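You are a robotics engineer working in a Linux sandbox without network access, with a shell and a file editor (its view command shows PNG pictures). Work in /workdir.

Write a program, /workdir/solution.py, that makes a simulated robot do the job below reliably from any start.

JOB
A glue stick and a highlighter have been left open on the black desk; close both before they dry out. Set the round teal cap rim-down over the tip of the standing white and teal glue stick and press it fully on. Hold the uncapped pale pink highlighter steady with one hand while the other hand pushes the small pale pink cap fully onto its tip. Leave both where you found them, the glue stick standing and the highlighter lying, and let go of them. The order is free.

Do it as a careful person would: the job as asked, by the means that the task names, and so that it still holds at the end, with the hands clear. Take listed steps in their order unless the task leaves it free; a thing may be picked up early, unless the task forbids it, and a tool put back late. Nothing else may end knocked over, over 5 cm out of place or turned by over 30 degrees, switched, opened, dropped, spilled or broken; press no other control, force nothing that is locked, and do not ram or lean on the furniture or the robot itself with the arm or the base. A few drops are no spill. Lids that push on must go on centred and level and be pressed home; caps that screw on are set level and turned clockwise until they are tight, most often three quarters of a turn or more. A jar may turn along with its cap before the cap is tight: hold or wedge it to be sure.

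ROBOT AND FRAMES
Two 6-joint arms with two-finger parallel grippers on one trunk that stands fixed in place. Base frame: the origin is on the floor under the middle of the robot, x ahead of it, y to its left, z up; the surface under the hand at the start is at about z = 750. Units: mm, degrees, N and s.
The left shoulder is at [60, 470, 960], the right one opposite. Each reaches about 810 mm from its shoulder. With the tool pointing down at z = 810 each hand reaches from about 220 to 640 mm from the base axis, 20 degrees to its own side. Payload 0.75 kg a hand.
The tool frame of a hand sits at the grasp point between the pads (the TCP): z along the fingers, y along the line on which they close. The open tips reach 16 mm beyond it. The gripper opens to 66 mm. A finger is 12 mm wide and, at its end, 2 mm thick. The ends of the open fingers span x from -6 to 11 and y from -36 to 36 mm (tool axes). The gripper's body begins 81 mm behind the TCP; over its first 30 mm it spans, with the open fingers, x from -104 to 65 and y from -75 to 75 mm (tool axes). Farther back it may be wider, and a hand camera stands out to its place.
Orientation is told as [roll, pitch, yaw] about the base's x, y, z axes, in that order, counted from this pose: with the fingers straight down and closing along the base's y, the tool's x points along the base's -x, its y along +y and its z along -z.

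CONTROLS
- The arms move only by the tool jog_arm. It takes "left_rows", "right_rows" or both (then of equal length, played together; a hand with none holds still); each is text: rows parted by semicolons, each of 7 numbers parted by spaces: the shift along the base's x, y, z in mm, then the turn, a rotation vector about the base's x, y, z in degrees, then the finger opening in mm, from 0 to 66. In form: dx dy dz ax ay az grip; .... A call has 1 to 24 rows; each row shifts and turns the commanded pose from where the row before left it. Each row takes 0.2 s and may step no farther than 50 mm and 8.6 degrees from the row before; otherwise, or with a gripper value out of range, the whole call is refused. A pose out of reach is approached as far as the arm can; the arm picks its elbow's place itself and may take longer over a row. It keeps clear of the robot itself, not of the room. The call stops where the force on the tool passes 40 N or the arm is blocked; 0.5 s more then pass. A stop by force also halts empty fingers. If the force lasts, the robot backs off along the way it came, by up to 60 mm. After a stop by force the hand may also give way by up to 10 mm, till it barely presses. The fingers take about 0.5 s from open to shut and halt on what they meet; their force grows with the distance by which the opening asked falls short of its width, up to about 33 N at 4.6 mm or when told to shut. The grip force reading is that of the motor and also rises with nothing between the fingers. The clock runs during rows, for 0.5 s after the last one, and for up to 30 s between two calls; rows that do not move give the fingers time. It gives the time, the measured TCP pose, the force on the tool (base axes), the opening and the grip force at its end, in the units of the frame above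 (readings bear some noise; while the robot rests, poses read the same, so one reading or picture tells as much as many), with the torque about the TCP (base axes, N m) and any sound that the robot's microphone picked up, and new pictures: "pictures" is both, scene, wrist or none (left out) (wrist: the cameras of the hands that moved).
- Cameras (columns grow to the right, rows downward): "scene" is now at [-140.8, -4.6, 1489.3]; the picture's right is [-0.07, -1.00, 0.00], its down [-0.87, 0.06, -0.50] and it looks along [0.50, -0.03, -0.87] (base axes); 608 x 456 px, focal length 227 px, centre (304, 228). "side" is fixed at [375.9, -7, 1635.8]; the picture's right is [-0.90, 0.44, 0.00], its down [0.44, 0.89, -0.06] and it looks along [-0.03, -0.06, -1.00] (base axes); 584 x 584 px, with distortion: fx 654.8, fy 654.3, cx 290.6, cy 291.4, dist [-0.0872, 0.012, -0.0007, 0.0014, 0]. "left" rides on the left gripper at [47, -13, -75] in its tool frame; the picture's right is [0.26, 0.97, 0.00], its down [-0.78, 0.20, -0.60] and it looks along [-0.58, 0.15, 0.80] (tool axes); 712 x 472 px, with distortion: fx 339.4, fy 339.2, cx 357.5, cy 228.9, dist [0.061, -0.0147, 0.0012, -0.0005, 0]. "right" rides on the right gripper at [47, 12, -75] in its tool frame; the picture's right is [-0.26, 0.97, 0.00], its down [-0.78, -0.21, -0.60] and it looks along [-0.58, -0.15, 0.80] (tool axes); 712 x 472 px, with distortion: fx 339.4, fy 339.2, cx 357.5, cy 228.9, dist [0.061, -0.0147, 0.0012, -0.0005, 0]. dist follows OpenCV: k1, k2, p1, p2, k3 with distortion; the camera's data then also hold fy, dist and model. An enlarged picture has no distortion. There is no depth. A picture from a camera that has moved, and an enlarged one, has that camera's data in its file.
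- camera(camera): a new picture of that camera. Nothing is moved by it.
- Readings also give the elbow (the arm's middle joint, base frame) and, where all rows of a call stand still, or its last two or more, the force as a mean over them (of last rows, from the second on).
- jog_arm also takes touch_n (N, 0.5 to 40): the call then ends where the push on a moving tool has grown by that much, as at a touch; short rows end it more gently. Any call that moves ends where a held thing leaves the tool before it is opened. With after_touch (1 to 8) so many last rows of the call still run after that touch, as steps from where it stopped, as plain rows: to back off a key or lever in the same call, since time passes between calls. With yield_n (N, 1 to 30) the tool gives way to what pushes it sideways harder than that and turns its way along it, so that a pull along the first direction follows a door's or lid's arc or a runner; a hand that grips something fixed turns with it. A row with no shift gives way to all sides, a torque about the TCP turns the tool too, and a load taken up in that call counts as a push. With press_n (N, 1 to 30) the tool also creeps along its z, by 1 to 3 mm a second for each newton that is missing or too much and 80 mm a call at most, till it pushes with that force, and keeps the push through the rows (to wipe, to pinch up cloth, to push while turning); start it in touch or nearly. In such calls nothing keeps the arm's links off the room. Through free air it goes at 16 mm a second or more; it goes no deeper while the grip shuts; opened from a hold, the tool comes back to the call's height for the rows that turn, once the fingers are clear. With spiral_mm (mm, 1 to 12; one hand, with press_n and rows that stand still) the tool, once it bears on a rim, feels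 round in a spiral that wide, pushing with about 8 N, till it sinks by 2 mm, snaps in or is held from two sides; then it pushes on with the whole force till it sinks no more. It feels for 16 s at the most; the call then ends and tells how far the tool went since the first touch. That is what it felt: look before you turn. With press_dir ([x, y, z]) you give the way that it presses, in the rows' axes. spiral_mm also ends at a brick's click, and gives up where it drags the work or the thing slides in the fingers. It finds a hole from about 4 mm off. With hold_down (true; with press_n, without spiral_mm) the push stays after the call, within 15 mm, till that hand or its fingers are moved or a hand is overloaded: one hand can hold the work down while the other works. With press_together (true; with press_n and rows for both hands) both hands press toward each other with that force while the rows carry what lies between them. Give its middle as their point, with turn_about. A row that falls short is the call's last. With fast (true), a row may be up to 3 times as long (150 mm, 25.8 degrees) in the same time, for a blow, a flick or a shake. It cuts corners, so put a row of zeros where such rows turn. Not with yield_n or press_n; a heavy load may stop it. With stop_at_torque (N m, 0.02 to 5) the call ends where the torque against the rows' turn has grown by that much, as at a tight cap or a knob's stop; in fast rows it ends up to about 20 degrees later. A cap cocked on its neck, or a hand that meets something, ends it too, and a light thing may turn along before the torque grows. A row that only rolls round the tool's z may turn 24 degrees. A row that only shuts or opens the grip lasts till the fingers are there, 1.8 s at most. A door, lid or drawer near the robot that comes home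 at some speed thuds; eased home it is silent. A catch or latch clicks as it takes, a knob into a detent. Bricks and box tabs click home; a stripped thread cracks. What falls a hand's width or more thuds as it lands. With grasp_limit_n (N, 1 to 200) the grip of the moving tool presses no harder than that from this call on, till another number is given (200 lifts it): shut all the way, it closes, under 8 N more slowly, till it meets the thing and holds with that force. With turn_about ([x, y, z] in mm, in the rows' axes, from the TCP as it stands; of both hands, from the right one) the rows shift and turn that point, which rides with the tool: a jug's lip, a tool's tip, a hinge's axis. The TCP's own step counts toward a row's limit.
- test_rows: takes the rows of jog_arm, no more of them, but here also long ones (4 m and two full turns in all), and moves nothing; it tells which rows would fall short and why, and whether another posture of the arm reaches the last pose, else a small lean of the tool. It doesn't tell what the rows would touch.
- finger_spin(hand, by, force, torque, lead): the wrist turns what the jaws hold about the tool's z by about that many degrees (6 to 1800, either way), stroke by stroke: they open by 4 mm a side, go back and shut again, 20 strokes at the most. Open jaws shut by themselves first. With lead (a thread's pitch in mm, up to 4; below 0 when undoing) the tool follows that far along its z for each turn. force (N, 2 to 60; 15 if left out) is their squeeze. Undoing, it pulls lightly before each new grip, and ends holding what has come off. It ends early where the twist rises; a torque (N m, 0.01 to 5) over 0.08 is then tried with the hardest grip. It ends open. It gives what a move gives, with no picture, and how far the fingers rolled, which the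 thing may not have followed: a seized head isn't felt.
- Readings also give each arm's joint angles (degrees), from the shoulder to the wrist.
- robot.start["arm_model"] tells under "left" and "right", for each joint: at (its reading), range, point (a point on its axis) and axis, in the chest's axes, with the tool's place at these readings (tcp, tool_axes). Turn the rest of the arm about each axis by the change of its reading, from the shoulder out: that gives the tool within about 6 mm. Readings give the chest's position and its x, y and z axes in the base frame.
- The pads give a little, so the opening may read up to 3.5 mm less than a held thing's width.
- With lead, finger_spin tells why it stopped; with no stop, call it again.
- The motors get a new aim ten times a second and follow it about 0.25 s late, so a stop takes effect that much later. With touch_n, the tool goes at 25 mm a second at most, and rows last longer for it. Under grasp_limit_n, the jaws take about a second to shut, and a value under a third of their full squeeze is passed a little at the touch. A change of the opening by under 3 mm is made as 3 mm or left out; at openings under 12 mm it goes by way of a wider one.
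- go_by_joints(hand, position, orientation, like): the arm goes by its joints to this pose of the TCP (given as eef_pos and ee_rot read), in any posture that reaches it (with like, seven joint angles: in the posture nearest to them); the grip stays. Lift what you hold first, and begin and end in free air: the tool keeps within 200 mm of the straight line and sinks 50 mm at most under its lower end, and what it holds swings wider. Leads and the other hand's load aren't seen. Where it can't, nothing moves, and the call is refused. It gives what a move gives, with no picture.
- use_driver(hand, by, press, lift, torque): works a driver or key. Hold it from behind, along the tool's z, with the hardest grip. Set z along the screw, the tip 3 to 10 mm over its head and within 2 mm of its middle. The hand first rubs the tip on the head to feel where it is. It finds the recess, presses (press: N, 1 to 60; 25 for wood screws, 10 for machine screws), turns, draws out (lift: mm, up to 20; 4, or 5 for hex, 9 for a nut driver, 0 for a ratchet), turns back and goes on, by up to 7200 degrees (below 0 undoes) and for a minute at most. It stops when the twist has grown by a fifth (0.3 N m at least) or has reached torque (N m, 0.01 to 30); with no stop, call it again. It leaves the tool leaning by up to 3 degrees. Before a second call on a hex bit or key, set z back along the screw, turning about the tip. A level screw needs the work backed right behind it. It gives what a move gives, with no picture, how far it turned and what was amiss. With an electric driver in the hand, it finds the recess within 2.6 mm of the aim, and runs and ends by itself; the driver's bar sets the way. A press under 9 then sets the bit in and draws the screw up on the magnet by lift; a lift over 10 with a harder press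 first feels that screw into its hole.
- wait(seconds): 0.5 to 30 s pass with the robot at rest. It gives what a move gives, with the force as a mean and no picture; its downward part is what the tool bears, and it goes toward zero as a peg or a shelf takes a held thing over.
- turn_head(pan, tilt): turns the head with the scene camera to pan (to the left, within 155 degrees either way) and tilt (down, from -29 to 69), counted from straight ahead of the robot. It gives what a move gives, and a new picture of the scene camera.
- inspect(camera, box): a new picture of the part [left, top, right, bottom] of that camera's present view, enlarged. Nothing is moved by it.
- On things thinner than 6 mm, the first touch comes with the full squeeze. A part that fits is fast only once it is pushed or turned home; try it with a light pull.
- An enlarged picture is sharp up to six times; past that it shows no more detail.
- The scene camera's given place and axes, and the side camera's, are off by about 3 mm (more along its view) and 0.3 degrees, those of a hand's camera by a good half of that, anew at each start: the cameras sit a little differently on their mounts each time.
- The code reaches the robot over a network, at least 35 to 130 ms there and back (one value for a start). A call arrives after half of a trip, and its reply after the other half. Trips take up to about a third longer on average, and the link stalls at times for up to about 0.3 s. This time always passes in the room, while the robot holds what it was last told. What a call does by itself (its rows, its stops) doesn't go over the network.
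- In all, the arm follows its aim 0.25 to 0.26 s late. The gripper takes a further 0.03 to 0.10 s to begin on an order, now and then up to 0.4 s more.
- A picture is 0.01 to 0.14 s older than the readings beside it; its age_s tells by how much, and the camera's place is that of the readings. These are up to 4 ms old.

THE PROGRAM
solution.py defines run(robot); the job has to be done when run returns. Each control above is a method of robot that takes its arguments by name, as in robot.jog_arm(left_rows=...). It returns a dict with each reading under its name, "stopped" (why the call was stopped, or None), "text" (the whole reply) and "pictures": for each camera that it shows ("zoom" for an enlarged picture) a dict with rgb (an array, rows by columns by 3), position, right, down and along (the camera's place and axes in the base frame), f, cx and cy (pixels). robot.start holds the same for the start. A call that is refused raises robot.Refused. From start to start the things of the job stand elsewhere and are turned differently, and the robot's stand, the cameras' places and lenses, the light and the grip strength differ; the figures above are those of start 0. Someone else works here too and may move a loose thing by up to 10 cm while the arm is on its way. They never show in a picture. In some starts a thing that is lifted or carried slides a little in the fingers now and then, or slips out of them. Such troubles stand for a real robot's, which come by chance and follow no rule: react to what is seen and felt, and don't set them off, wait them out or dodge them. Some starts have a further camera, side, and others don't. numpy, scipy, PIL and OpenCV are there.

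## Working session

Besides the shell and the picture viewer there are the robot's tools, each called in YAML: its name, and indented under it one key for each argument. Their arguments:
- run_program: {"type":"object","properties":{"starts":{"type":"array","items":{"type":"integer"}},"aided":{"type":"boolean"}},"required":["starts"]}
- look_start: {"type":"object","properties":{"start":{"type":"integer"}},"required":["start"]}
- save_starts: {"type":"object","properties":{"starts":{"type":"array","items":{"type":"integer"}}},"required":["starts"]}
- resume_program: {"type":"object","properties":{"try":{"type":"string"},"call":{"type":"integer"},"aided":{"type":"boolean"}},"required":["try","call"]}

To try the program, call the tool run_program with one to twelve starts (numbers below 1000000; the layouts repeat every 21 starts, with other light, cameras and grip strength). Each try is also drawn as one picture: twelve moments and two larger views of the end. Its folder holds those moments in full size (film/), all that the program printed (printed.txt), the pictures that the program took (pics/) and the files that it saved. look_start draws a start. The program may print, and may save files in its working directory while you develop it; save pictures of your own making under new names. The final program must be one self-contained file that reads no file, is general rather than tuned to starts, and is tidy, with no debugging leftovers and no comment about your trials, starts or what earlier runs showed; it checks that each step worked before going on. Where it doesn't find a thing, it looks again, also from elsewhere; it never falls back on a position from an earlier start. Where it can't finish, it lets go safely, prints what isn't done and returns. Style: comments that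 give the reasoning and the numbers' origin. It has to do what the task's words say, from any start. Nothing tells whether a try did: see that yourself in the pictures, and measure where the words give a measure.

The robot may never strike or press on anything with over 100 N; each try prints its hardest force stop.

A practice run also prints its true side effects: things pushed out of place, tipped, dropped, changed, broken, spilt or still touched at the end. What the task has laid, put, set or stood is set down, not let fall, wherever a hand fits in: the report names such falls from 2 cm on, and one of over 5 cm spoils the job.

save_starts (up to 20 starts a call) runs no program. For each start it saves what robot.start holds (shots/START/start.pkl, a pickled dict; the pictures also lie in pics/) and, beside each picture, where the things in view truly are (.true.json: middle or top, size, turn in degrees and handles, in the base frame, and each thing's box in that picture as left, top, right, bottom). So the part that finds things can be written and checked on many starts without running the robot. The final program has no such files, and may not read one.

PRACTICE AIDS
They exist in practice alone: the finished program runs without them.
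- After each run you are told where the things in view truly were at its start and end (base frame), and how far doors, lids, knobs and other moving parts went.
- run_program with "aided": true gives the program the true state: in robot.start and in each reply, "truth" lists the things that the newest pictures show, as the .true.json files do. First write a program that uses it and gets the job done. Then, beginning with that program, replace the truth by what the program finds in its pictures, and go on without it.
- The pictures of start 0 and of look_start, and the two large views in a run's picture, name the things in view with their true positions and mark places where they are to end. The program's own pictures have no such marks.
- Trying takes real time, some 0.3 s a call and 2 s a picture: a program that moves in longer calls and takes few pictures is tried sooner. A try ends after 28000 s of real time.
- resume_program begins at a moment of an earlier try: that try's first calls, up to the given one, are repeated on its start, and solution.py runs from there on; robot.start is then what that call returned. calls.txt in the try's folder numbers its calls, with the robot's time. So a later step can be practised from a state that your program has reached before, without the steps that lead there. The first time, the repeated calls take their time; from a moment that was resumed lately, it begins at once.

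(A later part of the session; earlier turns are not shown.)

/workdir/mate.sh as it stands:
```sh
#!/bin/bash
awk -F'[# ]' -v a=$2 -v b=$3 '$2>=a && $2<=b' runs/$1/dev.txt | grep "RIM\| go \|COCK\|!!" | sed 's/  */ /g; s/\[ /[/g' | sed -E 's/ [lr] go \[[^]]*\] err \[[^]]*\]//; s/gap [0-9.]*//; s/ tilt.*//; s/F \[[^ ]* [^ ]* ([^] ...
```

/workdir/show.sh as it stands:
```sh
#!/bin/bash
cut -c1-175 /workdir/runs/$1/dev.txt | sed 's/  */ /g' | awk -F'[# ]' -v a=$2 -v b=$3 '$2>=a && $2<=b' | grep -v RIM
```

```bash
cd /workdir && ./mate.sh 036_start70 30 182; ./show.sh 036_start70 28 52 | cut -c1-160
```

```text
#31 Fz -9.9 |#37 Fz 6.6 |#38 Fz -0.3 |#39 Fz -2.5 |#41 Fz 0.7 rim [-14.6 21.7 34.5] |#43 Fz 0. rim [0.6 1. 24.1] |#44 Fz -4.6 rim [0.4 0.7 24.2] |#45 l RIM [0.2 1.2 23.9]|#46 Fz -4.9 rim [0.6 -0.2 25.7] |#47 Fz -3.4 rim [-0. -0.8 30.2] |#48 l RIM [0.3 -0.4 30.3]|#49 Fz 1.4 rim [-1.2 -0. 30. ] |#50 l RIM [-1.6 -0.3 30.1]|#51 Fz 5.3 rim [-0.9 -1.3 29.2] |#52 l RIM [-0.6 -1.1 29.2]|#53 Fz 0.4 rim [-0.5 1.7 22.3] |#54 l RIM [-0.9 1.6 22. ]|#55 Fz 7.4 rim [0.9 -0.2 19.8] |#56 l RIM [-0.2 0.8 19.1]|#57 Fz 7.2 rim [0.9 -1.3 19.2] |#58 l RIM [0.4 -0.4 18.8]|#59 Fz 6.7 rim [0.5 -2.1 18.8] |#60 l RIM [0.2 -0.7 18.3]|#61 Fz 9.2 rim [1.2 -2.4 18.3] |#62 l RIM [0.8 -1.1 17.3]|#63 Fz -9.5 rim [-0.2 0.1 19. ] |#64 Fz -9.2 rim [-0.7 0.3 19.8] |#65 Fz -9.3 rim [-1.2 0.5 20. ] |#66 l RIM [0.5 -2.2 23.6]|#67 Fz -4.5 rim [1. -1.5 22.3] |#68 Fz -3.7 rim [0.1 -0.2 21.7] |#69 l RIM [0.4 -0.9 21.9]|#70 Fz 4.7 rim [0.7 -1.5 20.6] |#71 l RIM [0.6 -1.8 20.3]|#72 Fz 7.1 rim [0.8 -1.6 20.3] |#73 l RIM [0.9 -1.7 20.1]|#74 Fz 8.4 rim [0.6 -1.6 20.2] |#75 l RIM [0.7 -1.9 20.2]|#76 Fz -7.9 rim [0.5 -0.1 21.9] |#77 Fz -5.6 rim [0.6 -0.4 24.5] |#78 l RIM [0.9 -0.5 24.6]|#79 Fz 3.7 rim [-1.2 -0.1 22.8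] |#80 l RIM [-1.1 -0.1 22.8]|#81 Fz 5.6 rim [0.4 1. 21.2] |#82 l RIM [0.2 0.9 21. ]|#83 Fz 6. rim [1. 1.4 20.2] |#84 l RIM [0.9 1.4 20.2]|#85 Fz 8.4 rim [1.5 -1.2 20.3] |#86 l RIM [1.3 0.1 19.7]|#87 Fz 8. rim [1.3 -0.8 19.9] |#88 l RIM [1.3 -0.5 19.6]|#89 Fz -9.8 rim [-2.3 0.5 22.5] |#90 Fz -4.8 rim [-1.3 2.4 25. ] |#91 Fz 2.4 rim [-0.9 0.4 25.6] |#92 l RIM [-0.6 -0.4 26.6]|#93 Fz 4.2 rim [0.6 -1.2 25.2] |#94 l RIM [0.9 -1.6 25.4]|#95 Fz 6.2 rim [1.7 -1.2 23.8] |#96 l RIM [1.2 -0.9 23.2]|#97 Fz 7. rim [0.1 -1. 20. ] |#98 l RIM [0.1 -1.2 20. ]|#99 Fz 9.8 rim [1.9 -2.1 20. ] |#100 l RIM [1.5 -2. 19.6]|#101 Fz 10.8 rim [2.2 -1.4 18.8] |#102 l RIM [2. -1.6 18.8]|#103 Fz 10.4 rim [-0.3 0.7 15.4] |#104 l RIM [-1.7 2.4 18.5]|#104 COCKED glue stick 1.0 18.3 [-1.7 2.4 18.5]|#105 Fz -8.9 rim [-2.5 2.2 30. ] |#106 l RIM [-2.6 3.4 29.7]|#107 Fz -8.7 rim [2.7 -3.6 30.1] |#108 Fz -10.2 rim [0.9 0.3 30.5] |#109 l RIM [1.2 -0.6 29.6]|#110 Fz -9. rim [-0.4 2.2 28.4] |#111 Fz -3.2 rim [-0.9 1. 29.3] |#112 l RIM [-0.8 1. 29.4]|#113 Fz 2.7 rim [-1.4 0.2 30. ] |#114 Fz 5.5 rim [0.4 -0.4 31.6] |#115 l RIM [0.3 -0.3 31.8]|#116 Fz 6.9 rim [0.7 -1.1 29.8] |#117 l RIM [0.5 -1.2 29.7]|#118 Fz 5. rim [1.7 -0.9 27.2] |#119 l RIM [1.7 -1. 27.1]|#120 Fz 4.8 rim [2.3 0.2 25.5] |#121 l RIM [2.4 0.3 25.4]|#122 Fz 5.7 rim [0.6 1.7 20. ] |#123 l RIM [0.7 1.9 19.8]|#124 Fz 7.2 rim [1. -1.5 20.2] |#125 l RIM [1.2 -0.4 19.7]|#126 Fz 9.2 rim [0.9 -0.4 19.4] |#127 l RIM [1.4 0.2 19.4]|#128 Fz 11. rim [1. -1.6 19.5] |#129 l RIM [1.2 -0.4 19.3]|#130 Fz -9.2 rim [1.3 -1.2 20.1] |#131 Fz -9.1 rim [1.2 -0.4 19.8] |#132 Fz -9.3 rim [0.7 -0.1 24.1] |#133 l RIM [0.3 -1.1 24.9]|#134 Fz -6.5 rim [1.4 -1.3 26.5] |#135 Fz -2.2 rim [0.3 0.1 24.3] |#136 l RIM [-0.2 -0.9 24.4]|#137 Fz 2.3 rim [-0.2 0.7 22.7] |#138 l RIM [-0.3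 0.4 22.8]|#139 Fz 4.6 rim [0.3 2.1 20.2] |#140 l RIM [0.2 1.7 20.2]|#141 Fz 9.6 rim [1. 0.9 19.7] |#142 l RIM [0.7 1. 19.7]|#143 Fz 11.6 rim [0.1 -2.5 19.7] |#144 l RIM [0.9 -0.8 18.9]|#145 Fz 12.7 rim [2. -0.3 18.9] |#146 l RIM [1.6 0.1 18.8]|#147 Fz -10.1 rim [0.1 -0.1 25.2] |#148 Fz 1.7 rim [0.4 1.4 25.6] |#149 Fz 3. rim [-0.9 2.4 23.8] |#150 l RIM [-1. 1.4 24.9]|#151 Fz 5.3 rim [0.4 1.1 24.6] |#152 Fz 6.4 rim [0.7 1. 21.4] |#153 l RIM [0.3 0.5 21.6]|#154 Fz 6. rim [1.1 -1.1 19.7] |#155 l RIM [1. -1.3 19.6]|#156 Fz 6.4 rim [1.6 -1.5 19.4] |#157 l RIM [1.4 -1.6 19.3]|#158 Fz 7. rim [1.3 -1.6 18.6] |#159 l RIM [1.5 -2.1 19.2]|#160 Fz 6.1 rim [0.7 0.9 16.1] |#161 l RIM [0.2 0.7 19.3]|#161 COCKED glue stick 1.0 10.5 [0.2 0.7 19.3]|#162 Fz -8. rim [0.8 0.3 29.3] |#163 l RIM [-0.2 3.3 28.9]|#164 Fz -7.9 rim [2.7 0.3 32.8] |#165 Fz -8.6 rim [-3.9 4.2 28.9] |#166 l RIM [-3.8 3.9 29.2]|#167 Fz -10.8 rim [-5.7 3.7 27.2] |#168 Fz -7.7 rim [-8.2 3.4 28.5] |#169 l RIM [-8.4 3.1 28.6]|#170 Fz -4.9 rim [-8.8 1
.9 29.6] |#171 Fz -3.7 rim [-7.5 3.8 28.9] |#172 l RIM [-7.5 3.9 29.1]|#173 Fz -2.5 rim [-7.8 3.8 30. ] |#174 Fz -0.2 rim [-7.5 3.9 28.6] |#175 l RIM [-7.5 3.8 28.4]|#176 Fz 1.3 rim [-8.2 3.8 25.1] |#177 l RIM [-8.2 4.1 24.8]|#178 Fz 1.2 rim [-5.6 0.1 23.8] |#179 l RIM [-5.9 2.6 22. ]|#179 COCKED glue stick 0.5 17.3 [-5.9 2.6 22. ]|#179 COCKED glue stick 0.5 17.3 [-5.9 2.6 22. ]|
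#28 l teal cap ok 0.94 n100 [-0.2 0.2 0.2] [ 0.5 1.7 -0.9] doubt [2.2 0.6] err [7.5 4.6 0.5] tilt 0
#29 l grip 0 gap 23.8 30.7
#30 l teal cap ok 0.94 n100 [ 1.4 -0.8 -2.3] [ 0.1 2.1 -1. ] doubt [2.2 2. ] err [7.8 3.8 0.8] tilt 0
#30 > cap_on left glue stick
#30 > bring left
#30 > travel left
#31 l go [427.7 82.9 852.3] err [ 0.9 0.3 -4.9 0.3 0.3 0.3] F [-1.3 1.9 -9.9] gap 23.8 
#32 l swung [373.7 58.9 922.4] q [53.6 20.6 93.1 2. 41.2 -8.9] off [-1.9 -0.9 0.7 1.5 0.3 0.4] t 34.3
#32 > watch
#33 s glue stick ok 0.84 n100 [ 0. -0.1 -1.4] [0.3 2.2 3. ] doubt [2.5 0.2] err [7.4 4.7 0. ] tilt 0
#34 s highlighter ok 0.89 n100 [-0. -0.3 -3.2] [-0.4 -0.6 0.4] doubt [2.2 0.3] err [ -8.4 -11.5 0. ] tilt 90
#35 s pink cap ok 0.93 n100 [-0.1 -0.2 -1.2] [-0.2 -0.3 -0.4] doubt [2.2 2.5] err [ 7. 4.6 -0.1] tilt 0
#36 l teal cap ok 0.89 n100 [ 0. 0. -1.2] [ 1. -6.3 3.3] doubt [0.9 1. ] err [ 8.9 0.6 -0.7] tilt 1
#37 l go [363.2 65.9 885.9] err [-2.4 2.7 2.4 -0.1 -0.4 0.2] F [ 3.4 -3.3 6.6] gap 23.8 
#38 l go [360.9 65.5 876.8] err [-4.7 2.3 -6.7 0.3 0.7 0.2] F [-11.4 13.2 -0.3] gap 23.8 
#39 l go [366.8 61.6 885.2] err [ 1.2 -1.6 1.7 -0.1 0.1 0.1] F [-8.2 9.6 -2.5] gap 23.8 
#40 l teal cap ok 0.92 n100 [-0. 0. -0.] [ 0.7 -5. 2.7] doubt [0.9 0.9] err [ 7.4 2.5 -0.7] tilt 0
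#40 l glue stick ok 0.99 n100 [2.4 2.8 1.9] [-0.4 -0.3 -0.1] doubt [6.6 1. ] err [7.1 4.7 0. ] tilt 0
#41 l go [391.1 21.2 872.7] err [-1.2 0.3 -3.7 0.4 0.4 -0.5] F [-10.9 18.3 0.7] gap 23.8 rim [-14.6 21.7 34.5] 
#42 l teal cap ok 0.90 n100 [-0. 0. -0.1] [ 0.8 -5.6 3. ] doubt [0.9 0.9] err [ 5.7 2.3 -1.2] tilt 1
#42 l glue stick ok 0.95 n100 [-1.9 -0.6 1.6] [-0.2 -0.1 -0.2] doubt [4.2 0.9] err [ 7.2 4.6 -0. ] tilt 0
#43 l go [406.2 0.4 862.3] err [ 0.6 0.8 -5.1 0.4 0.1 -0.1] F [-12.3 18.8 0. ] gap 23.8 rim [ 0.6 1. 24.1] 
#44 l go [406.2 0.2 862.4] err [ 0.6 0.6 -5. 0.3 0.4 0.5] F [ 9. -12.1 -4.6] gap 23.8 rim [ 0.4 0.7 24.2] 
#45 l teal cap ok 0.93 n100 [ 0. -0. 0.1] [ 1.9 -14. 7.6] doubt [0.5 0.7] err [ 7.7 4.2 -0.5] tilt 0
#45 l glue stick ok 0.96 n100 [-0.2 0.3 0.3] [ 0.1 1.3 -0.7] doubt [2.9 0.5] err [ 7.2 4.5 -0. ] tilt 0
#46 l go [406.3 -0.8 864. ] err [ 0.7 -0.3 -3.5 0.1 0.1 -0. ] F [ 11.3 -14.7 -4.9] gap 23.8 rim [ 0.6 -0.2 25.7] 
#47 l go [405.5 -1.2 868.4] err [-0.1 -0.7 1. -0.2 -0.2 -0.1] F [ 15.4 -20.9 -3.4] gap 23.8 rim [-0. -0.8 30.2] 
#48 l teal cap ok 0.96 n100 [-0. -0. 0.1] [ 1.5 -13.8 7.4] doubt [0.4 0.6] err [ 7.2 3.7 -0.6] tilt 1
#48 l glue stick ok 0.95 n100 [-0.6 -0.4 0. ] [ 0.3 0.1 -0. ] doubt [1.6 0.4] err [ 7.3 4.3 -0. ] tilt 0
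#49 l go [404.3 -0.7 868.2] err [-1.3 -0.1 3.7 0. -0.2 -0.1] F [-4.7 8.8 1.4] gap 23.8 rim [-1.2 -0. 30. ] 
#50 l teal cap ok 0.93 n100 [-0. 0. -0.] [ 0.5 -5.3 2.9] doubt [0.3 0.6] err [8. 4.2 0.3] tilt 0
#50 l glue stick ok 0.94 n100 [ 0.5 -0.2 0. ] [ 0.5 -2.3 1.3] doubt [1. 0.3] err [ 7.3 4.3 -0. ] tilt 0
#51 l go [404.7 -1.9 867.5] err [-1.1 -1.2 3.1 -0.4 -0.3 -0.1] F [-2.5 1.6 5.3] gap 23.8 rim [-0.9 -1.3 29.2] 
#52 l teal cap ok 0.95 n100 [-0. 0. -0.] [ 0.6 -5.2 2.8] doubt [0.3 0.5] err [ 7.4 4. -0.5] tilt 1
#52 l glue stick ok 0.95 n100 [-0.5 -0.1 -0.3] [-0. 1.7 -0.9] doubt [1. 0.4] err [ 7.3 4.2 -0. ] tilt 0
```

```bash
cd /workdir && ./show.sh 036_start70 179 308 | grep -v " s .* \(glue stick\|highlighter\|pink cap\)\|AT \|watch\|travel" | cut -c1-150 | head -130
```

```text
#179 l teal cap ok 0.83 n100 [-0. 0. -0.2] [-0.7 4.6 0.6] doubt [0.2 0.5] err [ 6.2 2.5 -0.6] tilt 18
#179 l glue stick ok 0.87 n100 [-0.6 1.1 0.9] [1.8 3.1 1.4] doubt [3.3 0.6] err [ 7.1 5.7 -0.8] tilt 4
#179 COCKED glue stick 0.5 17.3 [-5.9 2.6 22. ]
#179 COCKED glue stick 0.5 17.3 [-5.9 2.6 22. ]
#180 PRINT Beginning anew: the left arm was stopped: its aim was out of reach.
#180 > recover
#180 > survey
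#182 > put_back left
#182 > bring left
#183 l go [396.7 8.7 912.6] err [ -3.6 7.7 -22.9 2.3 1.4 -0. ] F [ -2.4 0.8 -10.9] gap 23.6 
#184 l swung [426.4 79.7 890.5] q [ 46.2 25.5 92.1 9.7 35.7 -21.6] off [-1.9 -0.5 0.3 1.6 1.2 -0.9] t 148.3
#185 s glue stick ok 0.88 n100 [ 0.6 -0.7 -1.4] [ 0.3 1. -1. ] doubt [3. 1.1] err [7.7 2.4 0.6] tilt 0
#186 s highlighter ok 0.88 n100 [-0.1 -0.3 -2.7] [-0.4 -0.6 0.4] doubt [2. 0.3] err [ -8. -12.6 0. ] tilt 90
#187 s pink cap ok 0.93 n100 [-0. -0.1 -0.9] [-0.1 -0.2 -0.3] doubt [2. 2.] err [ 7.5 3.5 -0.1] tilt 0
#188 l teal cap ok 0.86 n100 [-0.1 -0. -0.5] [ 1.6 -3. -0.8] doubt [0.8 0.7] err [ 4.8 0.5 -1.5] tilt 39
#188 > lower left
#189 l go [427.3 85. 801.2] err [ 1.1 1.5 4.4 -0.2 -0.4 0.2] F [ 1.9 -1.1 5.8] gap 23.6 
#190 l go [423.8 84.9 793.4] err [-2.4 1.4 -3.5 0.4 0.2 0.1] F [-6.5 6.8 4.4] gap 23.6 
#191 l go [423.6 83.7 794.3] err [-2.6 0.3 -2.5 0.3 0.3 -0.1] F [-10.1 9. -1. ] gap 23.6 
#192 l go [426. 82.8 796.5] err [-0.2 -0.7 -0.3 -0.2 0.2 -0.2] F [-5.7 4.4 -5.6] gap 23.6 
#193 l go [426.6 82.2 790.2] err [ 0.4 -1.3 -1.6 0. 0.1 -0.1] F [0.9 0.7 6.2] gap 23.6 
#194 l go [428.1 82.1 786.5] err [ 1.9 -1.4 -0.3 -0. -0.2 0.1] F [ 2.4 -3.9 6. ] gap 23.6 
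#195 l go [428. 82.6 782. ] err [ 1.8 -0.9 0.1 -0. -0.2 0.3] F [ 3.6 -3.8 6.3] gap 23.6 
#196 l go [427.8 82.8 777.9] err [ 1.6 -0.7 1. -0.1 -0.3 0.2] F [ 3.1 -3.6 7.2] gap 23.6 
#197 l go [428.6 81.8 777.5] err [ 2.4 -1.7 5.7 -0.5 -0.5 0.2] F [ 0. -0.4 12.5] gap 23.6 
#198 l go [429.7 80.4 776.5] err [ 3.5 -3.1 9.7 -0.9 -0.9 0.3] F [-3.8 2.9 13.6] gap 23.6 
#199 l go [429.6 80.3 776.4] err [ 3.4 -3.2 2.9 -1. -0.8 0.4] F [ 4. -3.3 6.5] gap 23.6 
#199 > let_go left
#200 l grip 45.269999999999996 gap 45.5 0.1
#201 l go [419.2 97.9 819.2] err [ 1.5 -1.6 -1.9 0. -0.1 -0.1] F [ 12.7 -12.6 -9.5] gap 45.5 
#202 l go [417.7 100.4 835.3] err [-1.5 2.5 -3.9 0.4 0.5 0.2] F [ -3.1 2.1 -10.8] gap 45.5 
#204 l swung [ 307.9 322.9 1011.8] q [ 32.3 -18.7 119.3 -1.2 68. 0.1] off [-2. -0.9 0.8 1.8 0.6 -0.4] t 166.5
#204 > survey
#207 s glue stick ok 0.88 n100 [-2.8 -4. 2.9] [ 0.4 -0.2 -0. ] doubt [4.4 0.2] err [7. 2.2 0. ] tilt 0
#209 s highlighter ok 0.90 n100 [ 0.4 -0.3 -1.5] [-0.6 -0.1 0.3] doubt [10.3 10. ] err [7. 2.6 0. ] tilt 90
#210 s teal cap NO 0.25 n100 [ 0.9 -6.6 4.4] [0. 0.3 0.5] doubt [4.3 0.2]
#211 s teal cap NO 0.21 n100 [-2.3 10.1 -6.7] [ 0. -1.1 -1.6] doubt [4.3 0.2]
#212 s teal cap ok 0.91 n100 [-1.6 -2.4 3.4] [0.1 1.2 1. ] doubt [ 5.3 10. ]
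#213 s pink cap ok 0.94 n100 [-0.9 -1.1 -0. ] [ -0.2 -8.8 -11.3] doubt [ 4.3 10. ]
#214 l teal cap NO 0.00 n100 [0. 0. 0.] [0. 0. 0.] doubt [32.5 3.8]
#215 r teal cap NO 0.00 n100 [0. 0. 0.] [0. 0. 0.] doubt [48.8 5.4]
#215 ends teal cap [ 0.5 -0.9 0. ]
#215 > close_glue
#215 > move left teal cap
#215 > pick left teal cap
#216 l grip 45.269999999999996 gap 45.5 0.0
#218 l swung [421.4 120.4 855.3] q [ 38. 26.2 100.5 34.7 34.8 -48.9] off [-1.8 -1. 0.8 1.8 0.6 -0.3] t 211.8
#219 s glue stick ok 0.86 n100 [-0.1 -0.1 -0. ] [ 0.4 -0.9 -1. ] doubt [2. 0.2] err [ 6.4 2. -0. ] tilt 0
#220 s highlighter ok 0.91 n100 [-0.1 -0.2 -1.4] [-0.6 -0.2 0.3] doubt [1.7 0.4] err [6.4 2.3 0. ] tilt 90
#221 s teal cap ok 0.88 n100 [-0.1 0.1 1.6] [ 0.1 0.2 -0.2] doubt [2. 1.] err [6.3 2.9 0.6] tilt 90
#222 s pink cap ok 0.94 n100 [-0.1 -0.1 -0.8] [-0.2 -0.6 -0.7] doubt [1.7 3.4] err [ 6.1 2.8 -0.1] tilt 0
#223 l go [427.2 113.6 857.4] err [ 0.4 -0.8 -1.2 -0.2 0.4 -0.1] F [-14.4 10.2 3.3] gap 45.5 
#224 l teal cap ok 0.95 n100 [ 1.9 -2.7 -2.1] [-0.4 1.8 -4.5] doubt [22.6 4.3] err [6.2 2.9 0.6] tilt 90
#225 l go [430.4 90.9 818.5] err [-1.5 0.5 -0. 0.1 0.2 -0.2] F [-11.8 10.9 4.6] gap 45.5 
#226 l go [432.5 89. 817.3] err [ 0.7 -1.4 -1.2 -0. 0.1 -0.1] F [-11.9 9.7 5.3] gap 45.5 
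#227 l go [434.4 88.6 818.5] err [ 2.6 -1.8 0. -0.3 -0.4 0.2] F [ 7.6 -4.9 -4.9] gap 45.5 
#228 l go [435.2 89.2 818.5] err [ 3.4 -1.2 0. -0.3 -0.4 0.1] F [ 13.7 -12.6 -8.4] gap 45.5 
#229 l teal cap ok 0.94 n100 [-1.3 0.6 0.8] [-0.9 0.3 1.2] doubt [3.1 0.8] err [6.2 2.9 0.6] tilt 90
#230 l go [430.7 80.7 797. ] err [-3.9 3. -0.2 0.4 0.6 0. ] F [-13.2 11.3 4.9] gap 45.5 
#231 l go [434.3 77.9 795.5] err [-0.3 0.2 -1.8 -0.1 -0.1 0.4] F [-12.5 11.1 6.7] gap 45.5 
#232 l teal cap ok 0.93 n100 [-0.1 -0.5 0.5] [-0.9 -0.3 0.1] doubt [2. 0.5] err [6. 3.1 0.6] tilt 90
#233 l go [439.5 64.1 776.6] err [ 2. 0.6 3.2 -0.2 -0.4 0.5] F [-14.2 14.9 13.6] gap 45.4 
#234 l go [440.8 62.6 776.6] err [ 3.3 -1. 3.3 -0.4 -0.9 0.1] F [-14.4 15.9 12.2] gap 45.4 
#235 l go [440.7 62.3 776.6] err [ 3.2 -1.2 3.3 -0.3 -0.7 -0.1] F [-6.6 7.2 9.4] gap 45.7 
#236 l teal cap ok 0.86 n100 [-0.4 1. 0.3] [ 0.1 -0.1 0.2] doubt [2.1 0.5] err [6.1 3. 0.6] tilt 90
#237 l go [440.4 62.9 775.9] err [ 2.8 -0.6 2.5 -0.3 -0.5 -0. ] F [-3.1 4.5 11.1] gap 45.9 
#238 l go [440.2 63. 775.9] err [ 2.6 -0.4 2.5 -0.2 -0.4 -0.2] F [-5.6 8.4 11.7] gap 46.1 
#239 l go [440.1 63. 775.8] err [ 2.5 -0.4 2.4 -0.2 -0.4 -0.1] F [ 7.8 -1.9 11.1] gap 46.1 
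#240 l teal cap ok 0.85 n100 [-0. -0.1 -0. ] [ 0.1 0. -0. ] doubt [0.7 0.3] err [6.1 3. 0.6] tilt 90
#241 l grip 0 gap 25.0 31.0
#242 l teal cap ok 0.87 n100 [ 1.7 1.1 -0.2] [-0.4 1.1 0.1] doubt [2.2 2. ] err [ 5.6 2.1 -0.3] tilt 90
#242 > bring left
#243 l go [427.3 64.2 873. ] err [-12.9 0.1 -20.6 1.8 2.6 -0.1] F [-1.5 1.7 -9.3] gap 25.0 
#244 l go [438.2 62.9 892.1] err [-2. -1.3 -1.5 0.1 0.5 -0. ] F [-1.1 0.1 -9.2] gap 25.0 
#249 l swung [505. 163.5 847. ] q [ 47. 43.7 70.6 -34.4 66.5 124.2] off [-1.5 -0.7 0. 0.6 1.3 -2.3] t 236.9
#250 s glue stick ok 0.88 n100 [-0. -0.1 -0.1] [ 0.3 -0.5 -0.4] doubt [1.8 0.2] err [ 6.2 2. -0. ] tilt 0
#251 s highlighter ok 0.90 n100 [-0.1 -0.2 -1.5] [-0.7 -0.2 0.3] doubt [1.6 0.3] err [6.3 2.3 0.1] tilt 90
#252 s pink cap ok 0.94 n100 [-0.1 -0.1 -0.7] [-0.2 -0.3 -0.3] doubt [1.6 2.4] err [ 6. 2.8 -0.1] tilt 0
#253 l teal cap ok 0.93 n100 [ 0.2 2.2 -1.1] [ 0.1 -0.7 0.4] doubt [0.9 0.8] err [8.4 9.7 4.1] tilt 93
#253 > lower left
#254 l go [503.7 164.3 792.8] err [-0.7 0.9 1.3 0. -0.1 -0. ] F [-10.1 11.4 5.3] gap 23.9 
#255 l go [503.6 164. 785.6] err [-0.8 0.7 -0.9 -0.1 -0.1 0.1] F [-16. 16. 5.1] gap 23.9 
#256 l go [503.8 163.5 780.5] err [-0.7 0.1 -1. -0.2 -0.1 0.1] F [-15.1 14.5 6.4] gap 23.9 
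#257 l go [505. 163.1 778.2] err [ 0.6 -0.3 1.7 -0.1 -0.2 -0. ] F [-16.1 16.7 7.9] gap 23.9 
#258 l go [506.1 163. 778.1] err [ 1.7 -0.4 6.6 -0. -0.5 -0.1] F [-15.2 13.1 12.6] gap 23.9 
#259 l go [507.4 162.5 777.9] err [ 2.9 -0.8 11.5 -0. -0.8 -0.1] F [-17.4 16. 16.5] gap 23.9 
#260 l go [507.3 162.4 778. ] err [ 2.8 -1. 3.1 -0. -0.8 -0. ] F [-3.8 3.3 8.1] gap 23.9 
#260 > let_go left
#261 l grip 45.269999999999996 gap 43.9 0.1
#262 l go [490.2 143.7 818. ] err [ 1.4 0.1 -4.1 0.7 -0.1 0. ] F [ 1.3 -0.3 -9. ] gap 44.8 
#263 l go [490.8 141.8 856.3] err [ 0.6 -1.9 -1.7 -0.4 -0.1 0.1] F [-1.9 2.5 -9.4] gap 44.8 
#267 l swung [ 305.2 324. 1014.4] q [ 32. -19.4 119.9 -0.3 68.3 3.1] off [-1.5 -0.7 0. 0.6 1.2 -2.3] t 252.8
#267 > survey
#270 s glue stick ok 0.89 n100 [-2.1 -2.6 1.7] [0.4 1.7 2.3] doubt [4.3 0.2] err [5.8 1.8 0. ] tilt 0
#272 s highlighter ok 0.92 n100 [ 0.9 0.7 -1.6] [-0.6 -0.1 0.3] doubt [10.2 10. ] err [6. 2.2 0. ] tilt 90
#273 s teal cap NO 0.35 n100 [-1.2 0.4 -0.3] [-0. 3.5 4.8] doubt [4.3 0.2]
#274 s teal cap NO 0.18 n100 [-0.1 0.2 -0.2] [0. 0.2 0.2] doubt [4.3 0.2]
#275 s teal cap ok 0.94 n100 [-0.4 -0.2 1.6] [-0.1 0.3 0.3] doubt [ 5.3 10. ]
#276 s pink cap ok 0.93 n100 [-0.7 -0.6 -0.1] [ -0.2 -17.7 -22.5] doubt [ 4.2 10. ]
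#277 r teal cap NO 0.00 n100 [0. 0. 0.] [0. 0. 0.] doubt [55.7 5.1]
#278 s teal cap ok 0.93 n100 [-0.2 -0. 1.2] [-0.1 0.1 -0. ] doubt [1.9 1.1]
#279 s teal cap ok 0.92 n100 [-0.1 0. 0.9] [-0.1 0.1 -0. ] doubt [1.9 0.8]
#279 END z 0.0 hole True
#279 ends teal cap [ 0.5 0.9 -0. ]
#279 > close_glue
#279 > pick left teal cap
#280 l grip 45.269999999999996 gap 44.8 0.1
#282 l swung [517.2 214.6 851.3] q [19.2 40.6 75.7 33.7 65.7 61.7] off [-1.4 -0.7 0. 0.6 1.2 -2.3] t 269.2
#283 s glue stick ok 0.88 n100 [-0. -0. 0.2] [ 0.3 -1.6 -1.9] doubt [1.6 0.2] err [5.9 1.8 0. ] tilt 0
#284 s highlighter ok 0.91 n100 [-0. -0.1 -0.7] [-0.5 -0.1 0.2] doubt [1.4 0.4] err [6. 2.1 0. ] tilt 90
#285 s teal cap ok 0.96 n100 [-0. 0. 0.8] [-0. 0. -0.] doubt [1.8 0.7] err [5.4 2.1 0.6] tilt 90
#286 s pink cap ok 0.94 n100 [-0. -0.1 -0.5] [-0.2 -1.9 -2.4] doubt [1.4 3.6]
#287 l go [522.6 212.2 855.3] err [-0.3 -0.1 -0.4 -0.2 0.3 -0. ] F [-22.1 7.2 1.7] gap 44.8 
#288 l teal cap ok 0.93 n100 [4.4 6.9 7.4] [-0.2 1.2 -0.5] doubt [35.1 6.5] err [5.4 2.1 0.6] tilt 90
#289 l go [517.7 188.1 819.3] err [ 0.6 -0.3 3.8 -0.2 -0.1 -0.3] F [ 5. -1.7 5.5] gap 44.8 
#290 l go [517.6 188.1 815.8] err [ 0.5 -0.3 0.3 -0. 0.1 0.1] F [3.5 0.2 5.5] gap 44.8 
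#291 l teal cap ok 0.86 n100 [ 0.5 -0.9 -0.8] [ 0.7 -0.9 0.1] doubt [2.7 1.1] err [5.4 2.1 0.6] tilt 90
#292 l go [513.4 176.9 792.8] err [-0.6 1.1 -1.5 0.1 0.2 0.3] F [ 4.6 -0.9 5.2] gap 44.8 
#293 l go [512.3 176.2 790.6] err [-1.7 0.4 -3.7 0.2 0.3 0.1] F [-11. 5.4 4.3] gap 44.8 
#294 l go [511.7 176. 790.7] err [-2.3 0.2 -3.6 0.3 0.4 -0.1] F [-9.7 2.9 -4.1] gap 44.8 
#295 l go [513.2 175.7 792.1] err [-0.8 -0.1 -2.1 0.2 0.3 -0. ] F [-6.8 1.8 -5.6] gap 44.8 
#296 l teal cap ok 0.81 n100 [ 0.5 -0.8 -0.5] [ 1. -1.6 0. ] doubt [1.7 0.7] err [5.4 2.1 0.6] tilt 90
#297 l go [511.9 163.9 774.5] err [ 1.4 2.3 4.1 -0.3 -0.3 0.2] F [-15.6 11.2 12. ] gap 45.4 
#298 l go [512.3 163.7 774.4] err [ 1.8 2.1 4. -0. -0.2 0.4] F [-22. 15.5 14.4] gap 45.7 
#299 l go [512.7 162.9 774.5] err [ 2.2 1.3 4. -0.2 -0.3 0.3] F [-22. 18.6 19.6] gap 46.1 
#300 l teal cap ok 0.97 n100 [-0.2 0.2 -0.2] [ 0.4 -4.7 -0.6] doubt [1.8 0.6] err [5.4 2. 0.6] tilt 90
#301 l go [512.9 162.3 773.6] err [ 2.4 0.8 3.2 -0.2 0.2 0.2] F [-16.6 17.3 21.8] gap 45.9 
#302 l go [513.3 162.2 773.7] err [ 2.8 0.7 3.3 -0.2 -0.1 0.5] F [ 8.3 8.4 24.7] gap 46.4 
#303 l go [513.1 162.2 773.7] err [ 2.6 0.7 3.3 -0.2 -0.3 0.4] F [11.9 8.2 25.6] gap 46.1 
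#304 l teal cap ok 0.68 n100 [-0.2 -0.2 0.5] [ 0.5 -1.1 0.5] doubt [0.8 0.5] err [5.4 2. 0.6] tilt 90
```

View /workdir/runs/036_start70/film.png

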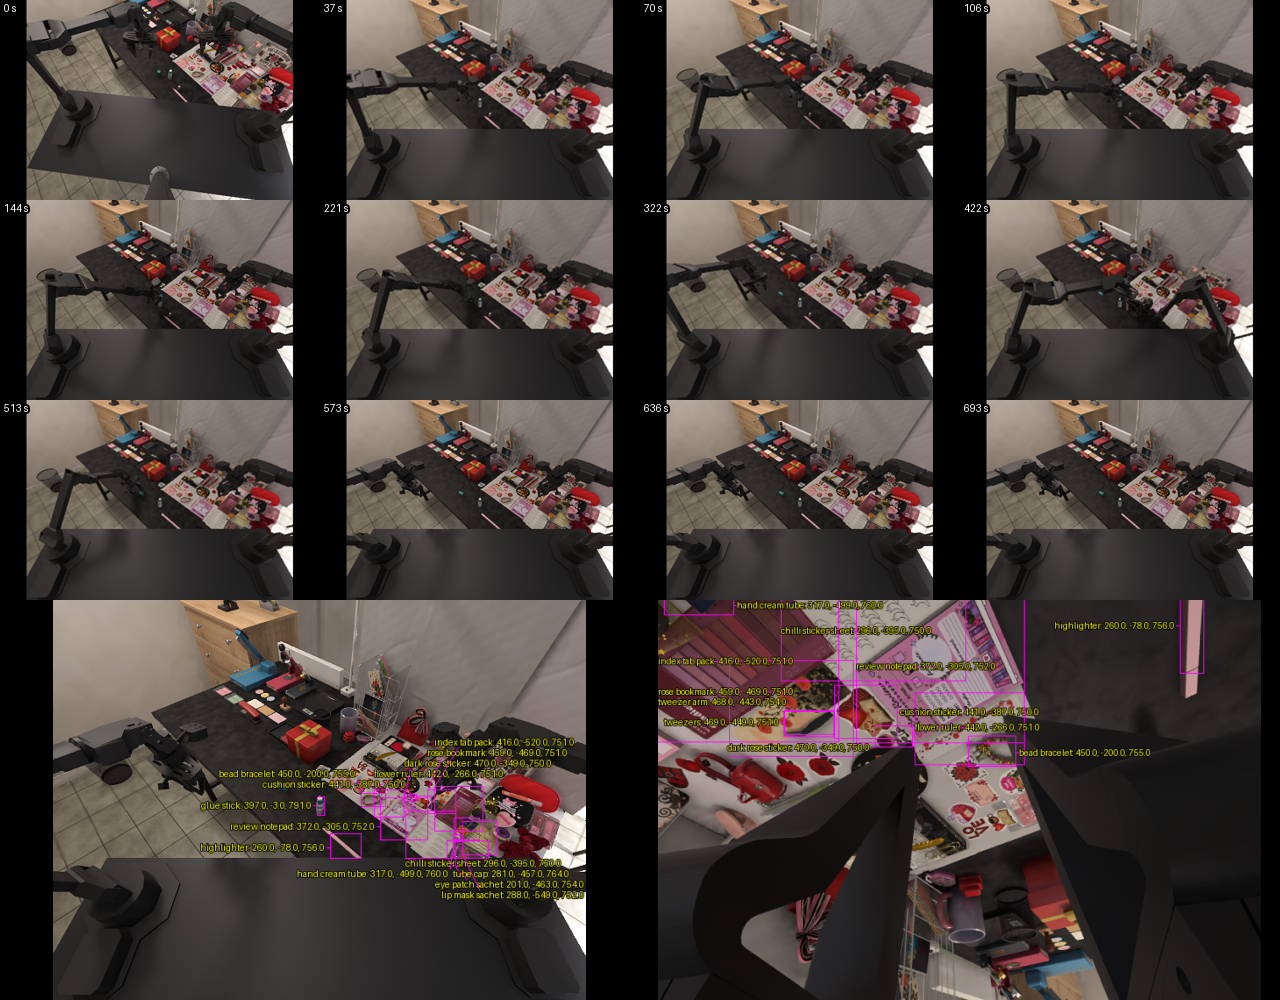

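```bash
cd /workdir && wc -l src/*.py && cat src/10_geom.py src/30_arm.py
```

```text
   84 src/10_geom.py
  322 src/20_vision.py
  188 src/30_arm.py
  215 src/40_world.py
  148 src/50_plan.py
  117 src/55_desk.py
  199 src/60_moves.py
  111 src/65_mate.py
  198 src/70_job.py
 1582 total
"""Closes a glue stick and a highlighter that lie open on a black desk.

The arms' readings are some millimetres and degrees off, while the caps fit to within a millimetre.
So the hands are guided by sight: each thing's known shape is fitted to enlarged pictures, and one
Kalman filter keeps track of both the things' poses and the errors of the arms' joints.

The glue stick is capped where it stands. The highlighter is held upright on the desk by one hand,
so that the desk bears the push, is capped by the other, and is laid back. A cap is felt on in small
steps and pressed till it is heard to snap. After each step, and after any trouble, the desk is
surveyed anew, and what is still amiss is done next.
"""

import contextlib
import itertools
import re

import cv2
import numpy as np
from scipy.ndimage import map_coordinates
from scipy.spatial import ConvexHull
from scipy.spatial.transform import Rotation

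UP = np.array([0.0, 0.0, 1.0])
TOOL_DOWN = np.diag([-1.0, 1.0, -1.0])   # the tool's axes at roll, pitch, yaw = 0


# ---------------------------------------------------------------- poses (4 x 4, mm, degrees)

def rot(vector):
    return Rotation.from_rotvec(vector, degrees=True).as_matrix()


def rotvec(matrix):
    return Rotation.from_matrix(matrix).as_rotvec(degrees=True)


def pose(position=(0, 0, 0), axes=np.eye(3)):
    T = np.eye(4)
    T[:3, :3], T[:3, 3] = axes, position
    return T


def inv(T):
    return pose(-T[:3, :3].T @ T[:3, 3], T[:3, :3].T)


def apply(T, points):
    return np.asarray(points, float) @ T[:3, :3].T + T[:3, 3]


def nudge(T, shift=(0, 0, 0), turn=(0, 0, 0), about=None):
    """T turned about a point (its own origin by default) and shifted, in the outer axes."""
    about = T[:3, 3] if about is None else about
    R = rot(turn)
    return pose(R @ (T[:3, 3] - about) + about + shift, R @ T[:3, :3])


def between(A, B):
    """The shift and the turn that take pose A to pose B."""
    return B[:3, 3] - A[:3, 3], rotvec(B[:3, :3] @ A[:3, :3].T)


def unit(v):
    return np.asarray(v, float) / np.linalg.norm(v)


def swing(a, b):
    """The least turn that takes direction a to direction b."""
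    axis = np.cross(a, b)
    size = np.linalg.norm(axis)
    return axis / max(size, 1e-9) * np.degrees(np.arctan2(size, np.dot(a, b)))


def angle(a, b):
    return np.degrees(np.arctan2(np.linalg.norm(np.cross(a, b)), np.dot(a, b)))


def heading(v):
    return np.degrees(np.arctan2(v[1], v[0]))


def leaning(azimuth, tilt):
    """Tool axes with the fingers leaning from straight down toward an azimuth, closing level."""
    return rot([0, 0, azimuth]) @ rot([0, -tilt, 0]) @ TOOL_DOWN


# ---------------------------------------------------------------- one arm

JOINTS = [0, 1, 3, 4, 5, 6]      # the readings list a seventh joint that these arms lack
ELBOW, WRIST_BEND = 2, 4
# How far each joint may truly stand from its reading, in degrees; the wrist is the loosest.
OFFSET_SPREAD = np.array([2.0, 1.5, 1.5, 4.0, 3.0, 4.0])
# Degrees by which a joint's aim must lead it before friction lets it follow (measured; taken a
# little short, so that a move falls short rather than overshoots).
PLAY = np.array([0.18, 1.1, 0.22, 0.12, 0.2, 0.08])
MOST_SAG = 22.0, 4.0      # mm and degrees: twice what a free hand comes to rest from its aim
STIFFNESS = np.array([3.3, 3.3, 3.3, 0.9, 0.9, 0.6])      # N m a degree, from pressing on the desk
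# The hand behind its fingers, measured in pictures of it: rail, two camera mounts and wrist.
HAND = [box((-24, 24), (-75, 75), (-112, -74)), box((20, 68), (-28, 28), (-112, -66)),
        box((-108, -20), (-25, 25), (-142, -90)), box((-35, 35), (-35, 35), (-235, -112))]


class Trouble(Exception):
    """Something is not as planned: the hands let go safely, and the step begins anew."""


def line(A, B, mm=30.0, degrees=6.0):
    """Poses after A along the straight way to B, at most so far apart."""
    shift, turn = between(A, B)
    n = int(max(1, np.ceil(np.linalg.norm(shift) / mm), np.ceil(np.linalg.norm(turn) / degrees)))
    return [nudge(A, shift * k / n, turn * k / n) for k in range(1, n + 1)]


def fingers(gap):
    """The corners of the two toed-in fingers in the tool's frame, measured in its pictures."""
    y = gap / 2
    one = np.vstack([box((-1, 7), (y, y + 2), (16,)), box((-6, 12), (y + 0.6, y + 6), (0,)),
                     box((-24, 30), (y + 6, y + 30), (-60,))])
    return [one, one * [1, -1, 1]]


class Arm:
    """An arm's kinematics and moves. Its joints truly stand `offset` from what the motors read."""

    def __init__(self, robot, hand):
        self.robot, self.hand = robot, hand
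        model, chest = robot.start["arm_model"][hand], np.array(robot.start["chest position"])
        self.rest, self.range, self.points, self.axes = (
            np.array(model[key], float)[JOINTS] for key in ("at", "range", "point", "axis"))
        self.points += chest
        self.shoulder = self.points[1]
        self.axes /= np.linalg.norm(self.axes, axis=1)[:, None]
        self.rest_pose = pose(model["tcp"] + chest, Rotation.from_matrix(np.transpose(model["tool_axes"])).as_matrix())
        self.offset, self.play = np.zeros(6), np.zeros(6)
        self.load, self.heard_snap = None, False
        self.failed_at = []      # postures to shun: what failed there may well fail there again
        self.read(robot.start)
        self.aim, self.opening = self.reading, 66.0
        self.sag = np.zeros((2, 3))      # the shift and turn from where the tool rests to its aim, play apart
        self.lens = robot.start["pictures"][hand]
        self.mount = inv(self.reading) @ camera_pose(self.lens)

    def forward(self, q):
        """The tool's pose, and its shift and turn for each degree of each joint."""
        T, axes, points = np.eye(4), [], []
        for R, axis, point in zip(rot(self.axes * (q - self.rest)[:, None]), self.axes, self.points):
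            axes.append(T[:3, :3] @ axis)
            points.append(apply(T, point))
            T = T @ pose(point - R @ point, R)
        T = T @ self.rest_pose
        return T, np.c_[np.radians(np.cross(axes, T[:3, 3] - points)), axes].T

    def solve(self, T, q):
        """The joint angles near q that come closest to a pose, and by how much they miss it."""
        weight = np.repeat([1.0, 3.0], 3)
        for _ in range(25):
            at, J = self.forward(q)
            miss, J = np.r_[between(at, T)] * weight, J * weight[:, None]
            step = np.linalg.solve(J.T @ J + 0.01 * np.eye(6), J.T @ miss)
            if abs(step).max() < 1e-3:
                break
            q = q + step * min(1, 25 / abs(step).max())
            q[ELBOW] = max(q[ELBOW], 5)
        return q, np.linalg.norm(miss)

    def leeway(self, q):
        """By how many degrees a posture is surely within the joints' ranges, and its elbow bent past 30."""
        return min((np.minimum(q - self.range[:, 0], self.range[:, 1] - q) - 3 * OFFSET_SPREAD).min(), q[ELBOW] - 30)

    def postures(self, T):
        """The joint angles that reach a pose, with the wrist bent either way."""
        way = heading(T[:3, 3] - self.shoulder) * self.axes[0, 2]
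        q, miss = self.solve(T, np.array([way, 35, 85, 0, 50 if T[2, 2] < -0.5 else -50, 0]))
        flipped = q * [1, 1, 1, 1, -1, 1] + [0, 0, 0, 180, 0, 180]
        return [(p + 180) % 360 - 180 for p in (q, flipped) if miss < 0.5]

    def way(self, a, b, count):
        """Postures from a to b: the tool goes straight, the wrist's joints evenly, so that they cannot whirl."""
        for q, point in zip(np.linspace(a, b, count), np.linspace(*(self.forward(p)[0][:3, 3] for p in (a, b)), count)):
            for _ in range(4):
                T, J = self.forward(q)
                q[:3] += np.clip(np.linalg.solve(J[:3, :3], point - T[:3, 3]), -15, 15)
            yield q

    @property
    def T(self):
        """Where the tool truly is, as far as is known."""
        return self.forward(self.q + self.offset)[0]

    def read(self, reply):
        def get(name):
            return np.array(reply[f"{self.hand}_{name}"], float)

        axes = Rotation.from_euler("xyz", get("ee_rot"), degrees=True).as_matrix() @ TOOL_DOWN
        self.reading = pose(get("eef_pos"), axes)
        self.q = self.solve(self.reading, get("joint angles")[JOINTS])[0]
        self.gap, self.reply = float(get("finger_gap")), reply

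    def check(self, reply):
        """Takes in the reply to a move, which must have run to its end with the load still held."""
        self.read(reply)
        self.heard_snap |= "snap" in str(reply.get("heard"))
        short = max(map(float, re.findall(r"short by ([\d.]+) mm", reply["text"])), default=0)
        stop = reply["stopped"] or (short > 10 and "its aim was out of reach")      # less passes for sag
        if stop:      # that takes the aim back to where the tool is
            self.aim, self.play, self.sag = self.reading, np.zeros(6), np.zeros((2, 3))
        if self.load and self.gap < self.load.shape.radius:
            lost, self.load = self.load, None
            lost.place, lost.holder, lost.dropped = None, None, True
            raise Trouble(f"the {lost.name} slipped out of the {self.hand} hand")
        if stop:
            raise Trouble(f"the {self.hand} arm was stopped: {stop}")

    def learn_sag(self):
        """Takes how far the tool rests from its aim for sag, but only so far: it may rest on something."""
        sag = np.array(between(self.forward(self.q + self.play)[0], self.aim))
        self.sag = sag / np.maximum(1, np.linalg.norm(sag, axis=1) / MOST_SAG)[:, None]

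    def jog(self, aims):
        """Plays rows through these aims."""
        aims = [T for A, B in zip([self.aim] + aims, aims) for T in line(A, B, 49, 8.4)]
        for k in range(0, len(aims), 24):
            rows = []
            for aim in aims[k:k + 24]:
                rows.append(" ".join(f"{v:.3f}" for v in np.r_[between(self.aim, aim) + (self.opening,)]))
                self.aim = aim
            self.check(self.robot.jog_arm(**{f"{self.hand}_rows": ";".join(rows)}))

    def follow(self, path, pushes=0):
        """Goes through true poses; each joint's aim leads by its play, and so as to push (N, at each pose)."""
        q, play, aims = self.q, self.play, []
        for T, push in zip(path, np.broadcast_to(pushes, (len(path), 3))):
            step = self.solve(T, q + self.offset)[0] - self.offset - q
            q, play = q + step, np.clip(play + 6 * step, -PLAY, PLAY)
            lead = np.degrees(push @ self.forward(q)[1][:3]) / 1000 / STIFFNESS
            aims.append(nudge(self.forward(q + play + lead)[0], *self.sag))
        self.jog(aims)
        self.play = np.clip(play + q - self.q, -PLAY, PLAY)

    def go(self, T, within=3.0, mm=30.0, tries=4):
        """Moves straight through free air, and again till the tool is within so many mm."""
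        for _ in range(tries):
            self.follow(line(self.T, T, mm))
            shift, turn = between(self.T, T)
            if np.linalg.norm(shift) > MOST_SAG[0] + 5:
                raise Trouble(f"the {self.hand} hand is held up on its way")
            self.learn_sag()
            # Height is the coarsest of an arm's moves, and matters least.
            if np.linalg.norm(np.r_[shift * [1, 1, 0.5], turn * 0.5]) < within:
                break

    def swing_to(self, goal):
        """Goes to these true joint angles along `way`, by the joints, some 35 degrees at a time."""
        start = self.q + self.offset
        for q in np.array(list(self.way(start, goal, 2 + int(abs(goal - start).max() / 35))))[1:] - self.offset:
            aim = nudge(self.forward(q)[0], *self.sag)
            angles = Rotation.from_matrix(aim[:3, :3] @ TOOL_DOWN).as_euler("xyz", degrees=True)
            try:
                reply = self.robot.go_by_joints(hand=self.hand, position=aim[:3, 3].tolist(),
                                                orientation=angles.tolist(), like=np.insert(q, 2, 0).tolist())
            except self.robot.Refused:      # its search is not sure to find this posture: lead it there
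                self.follow([self.forward(p + self.offset)[0] for p in np.linspace(self.q, q, 10)[1:]])
            else:
                self.aim, self.play = aim, np.clip(q - self.q, -PLAY, PLAY)
                self.check(reply)
        if abs(self.q + self.offset - goal).max() > 15:
            raise Trouble(f"the {self.hand} arm did not get where it was sent")
        self.learn_sag()

    def grip(self, opening):
        self.opening = opening
        self.jog([self.aim])
```

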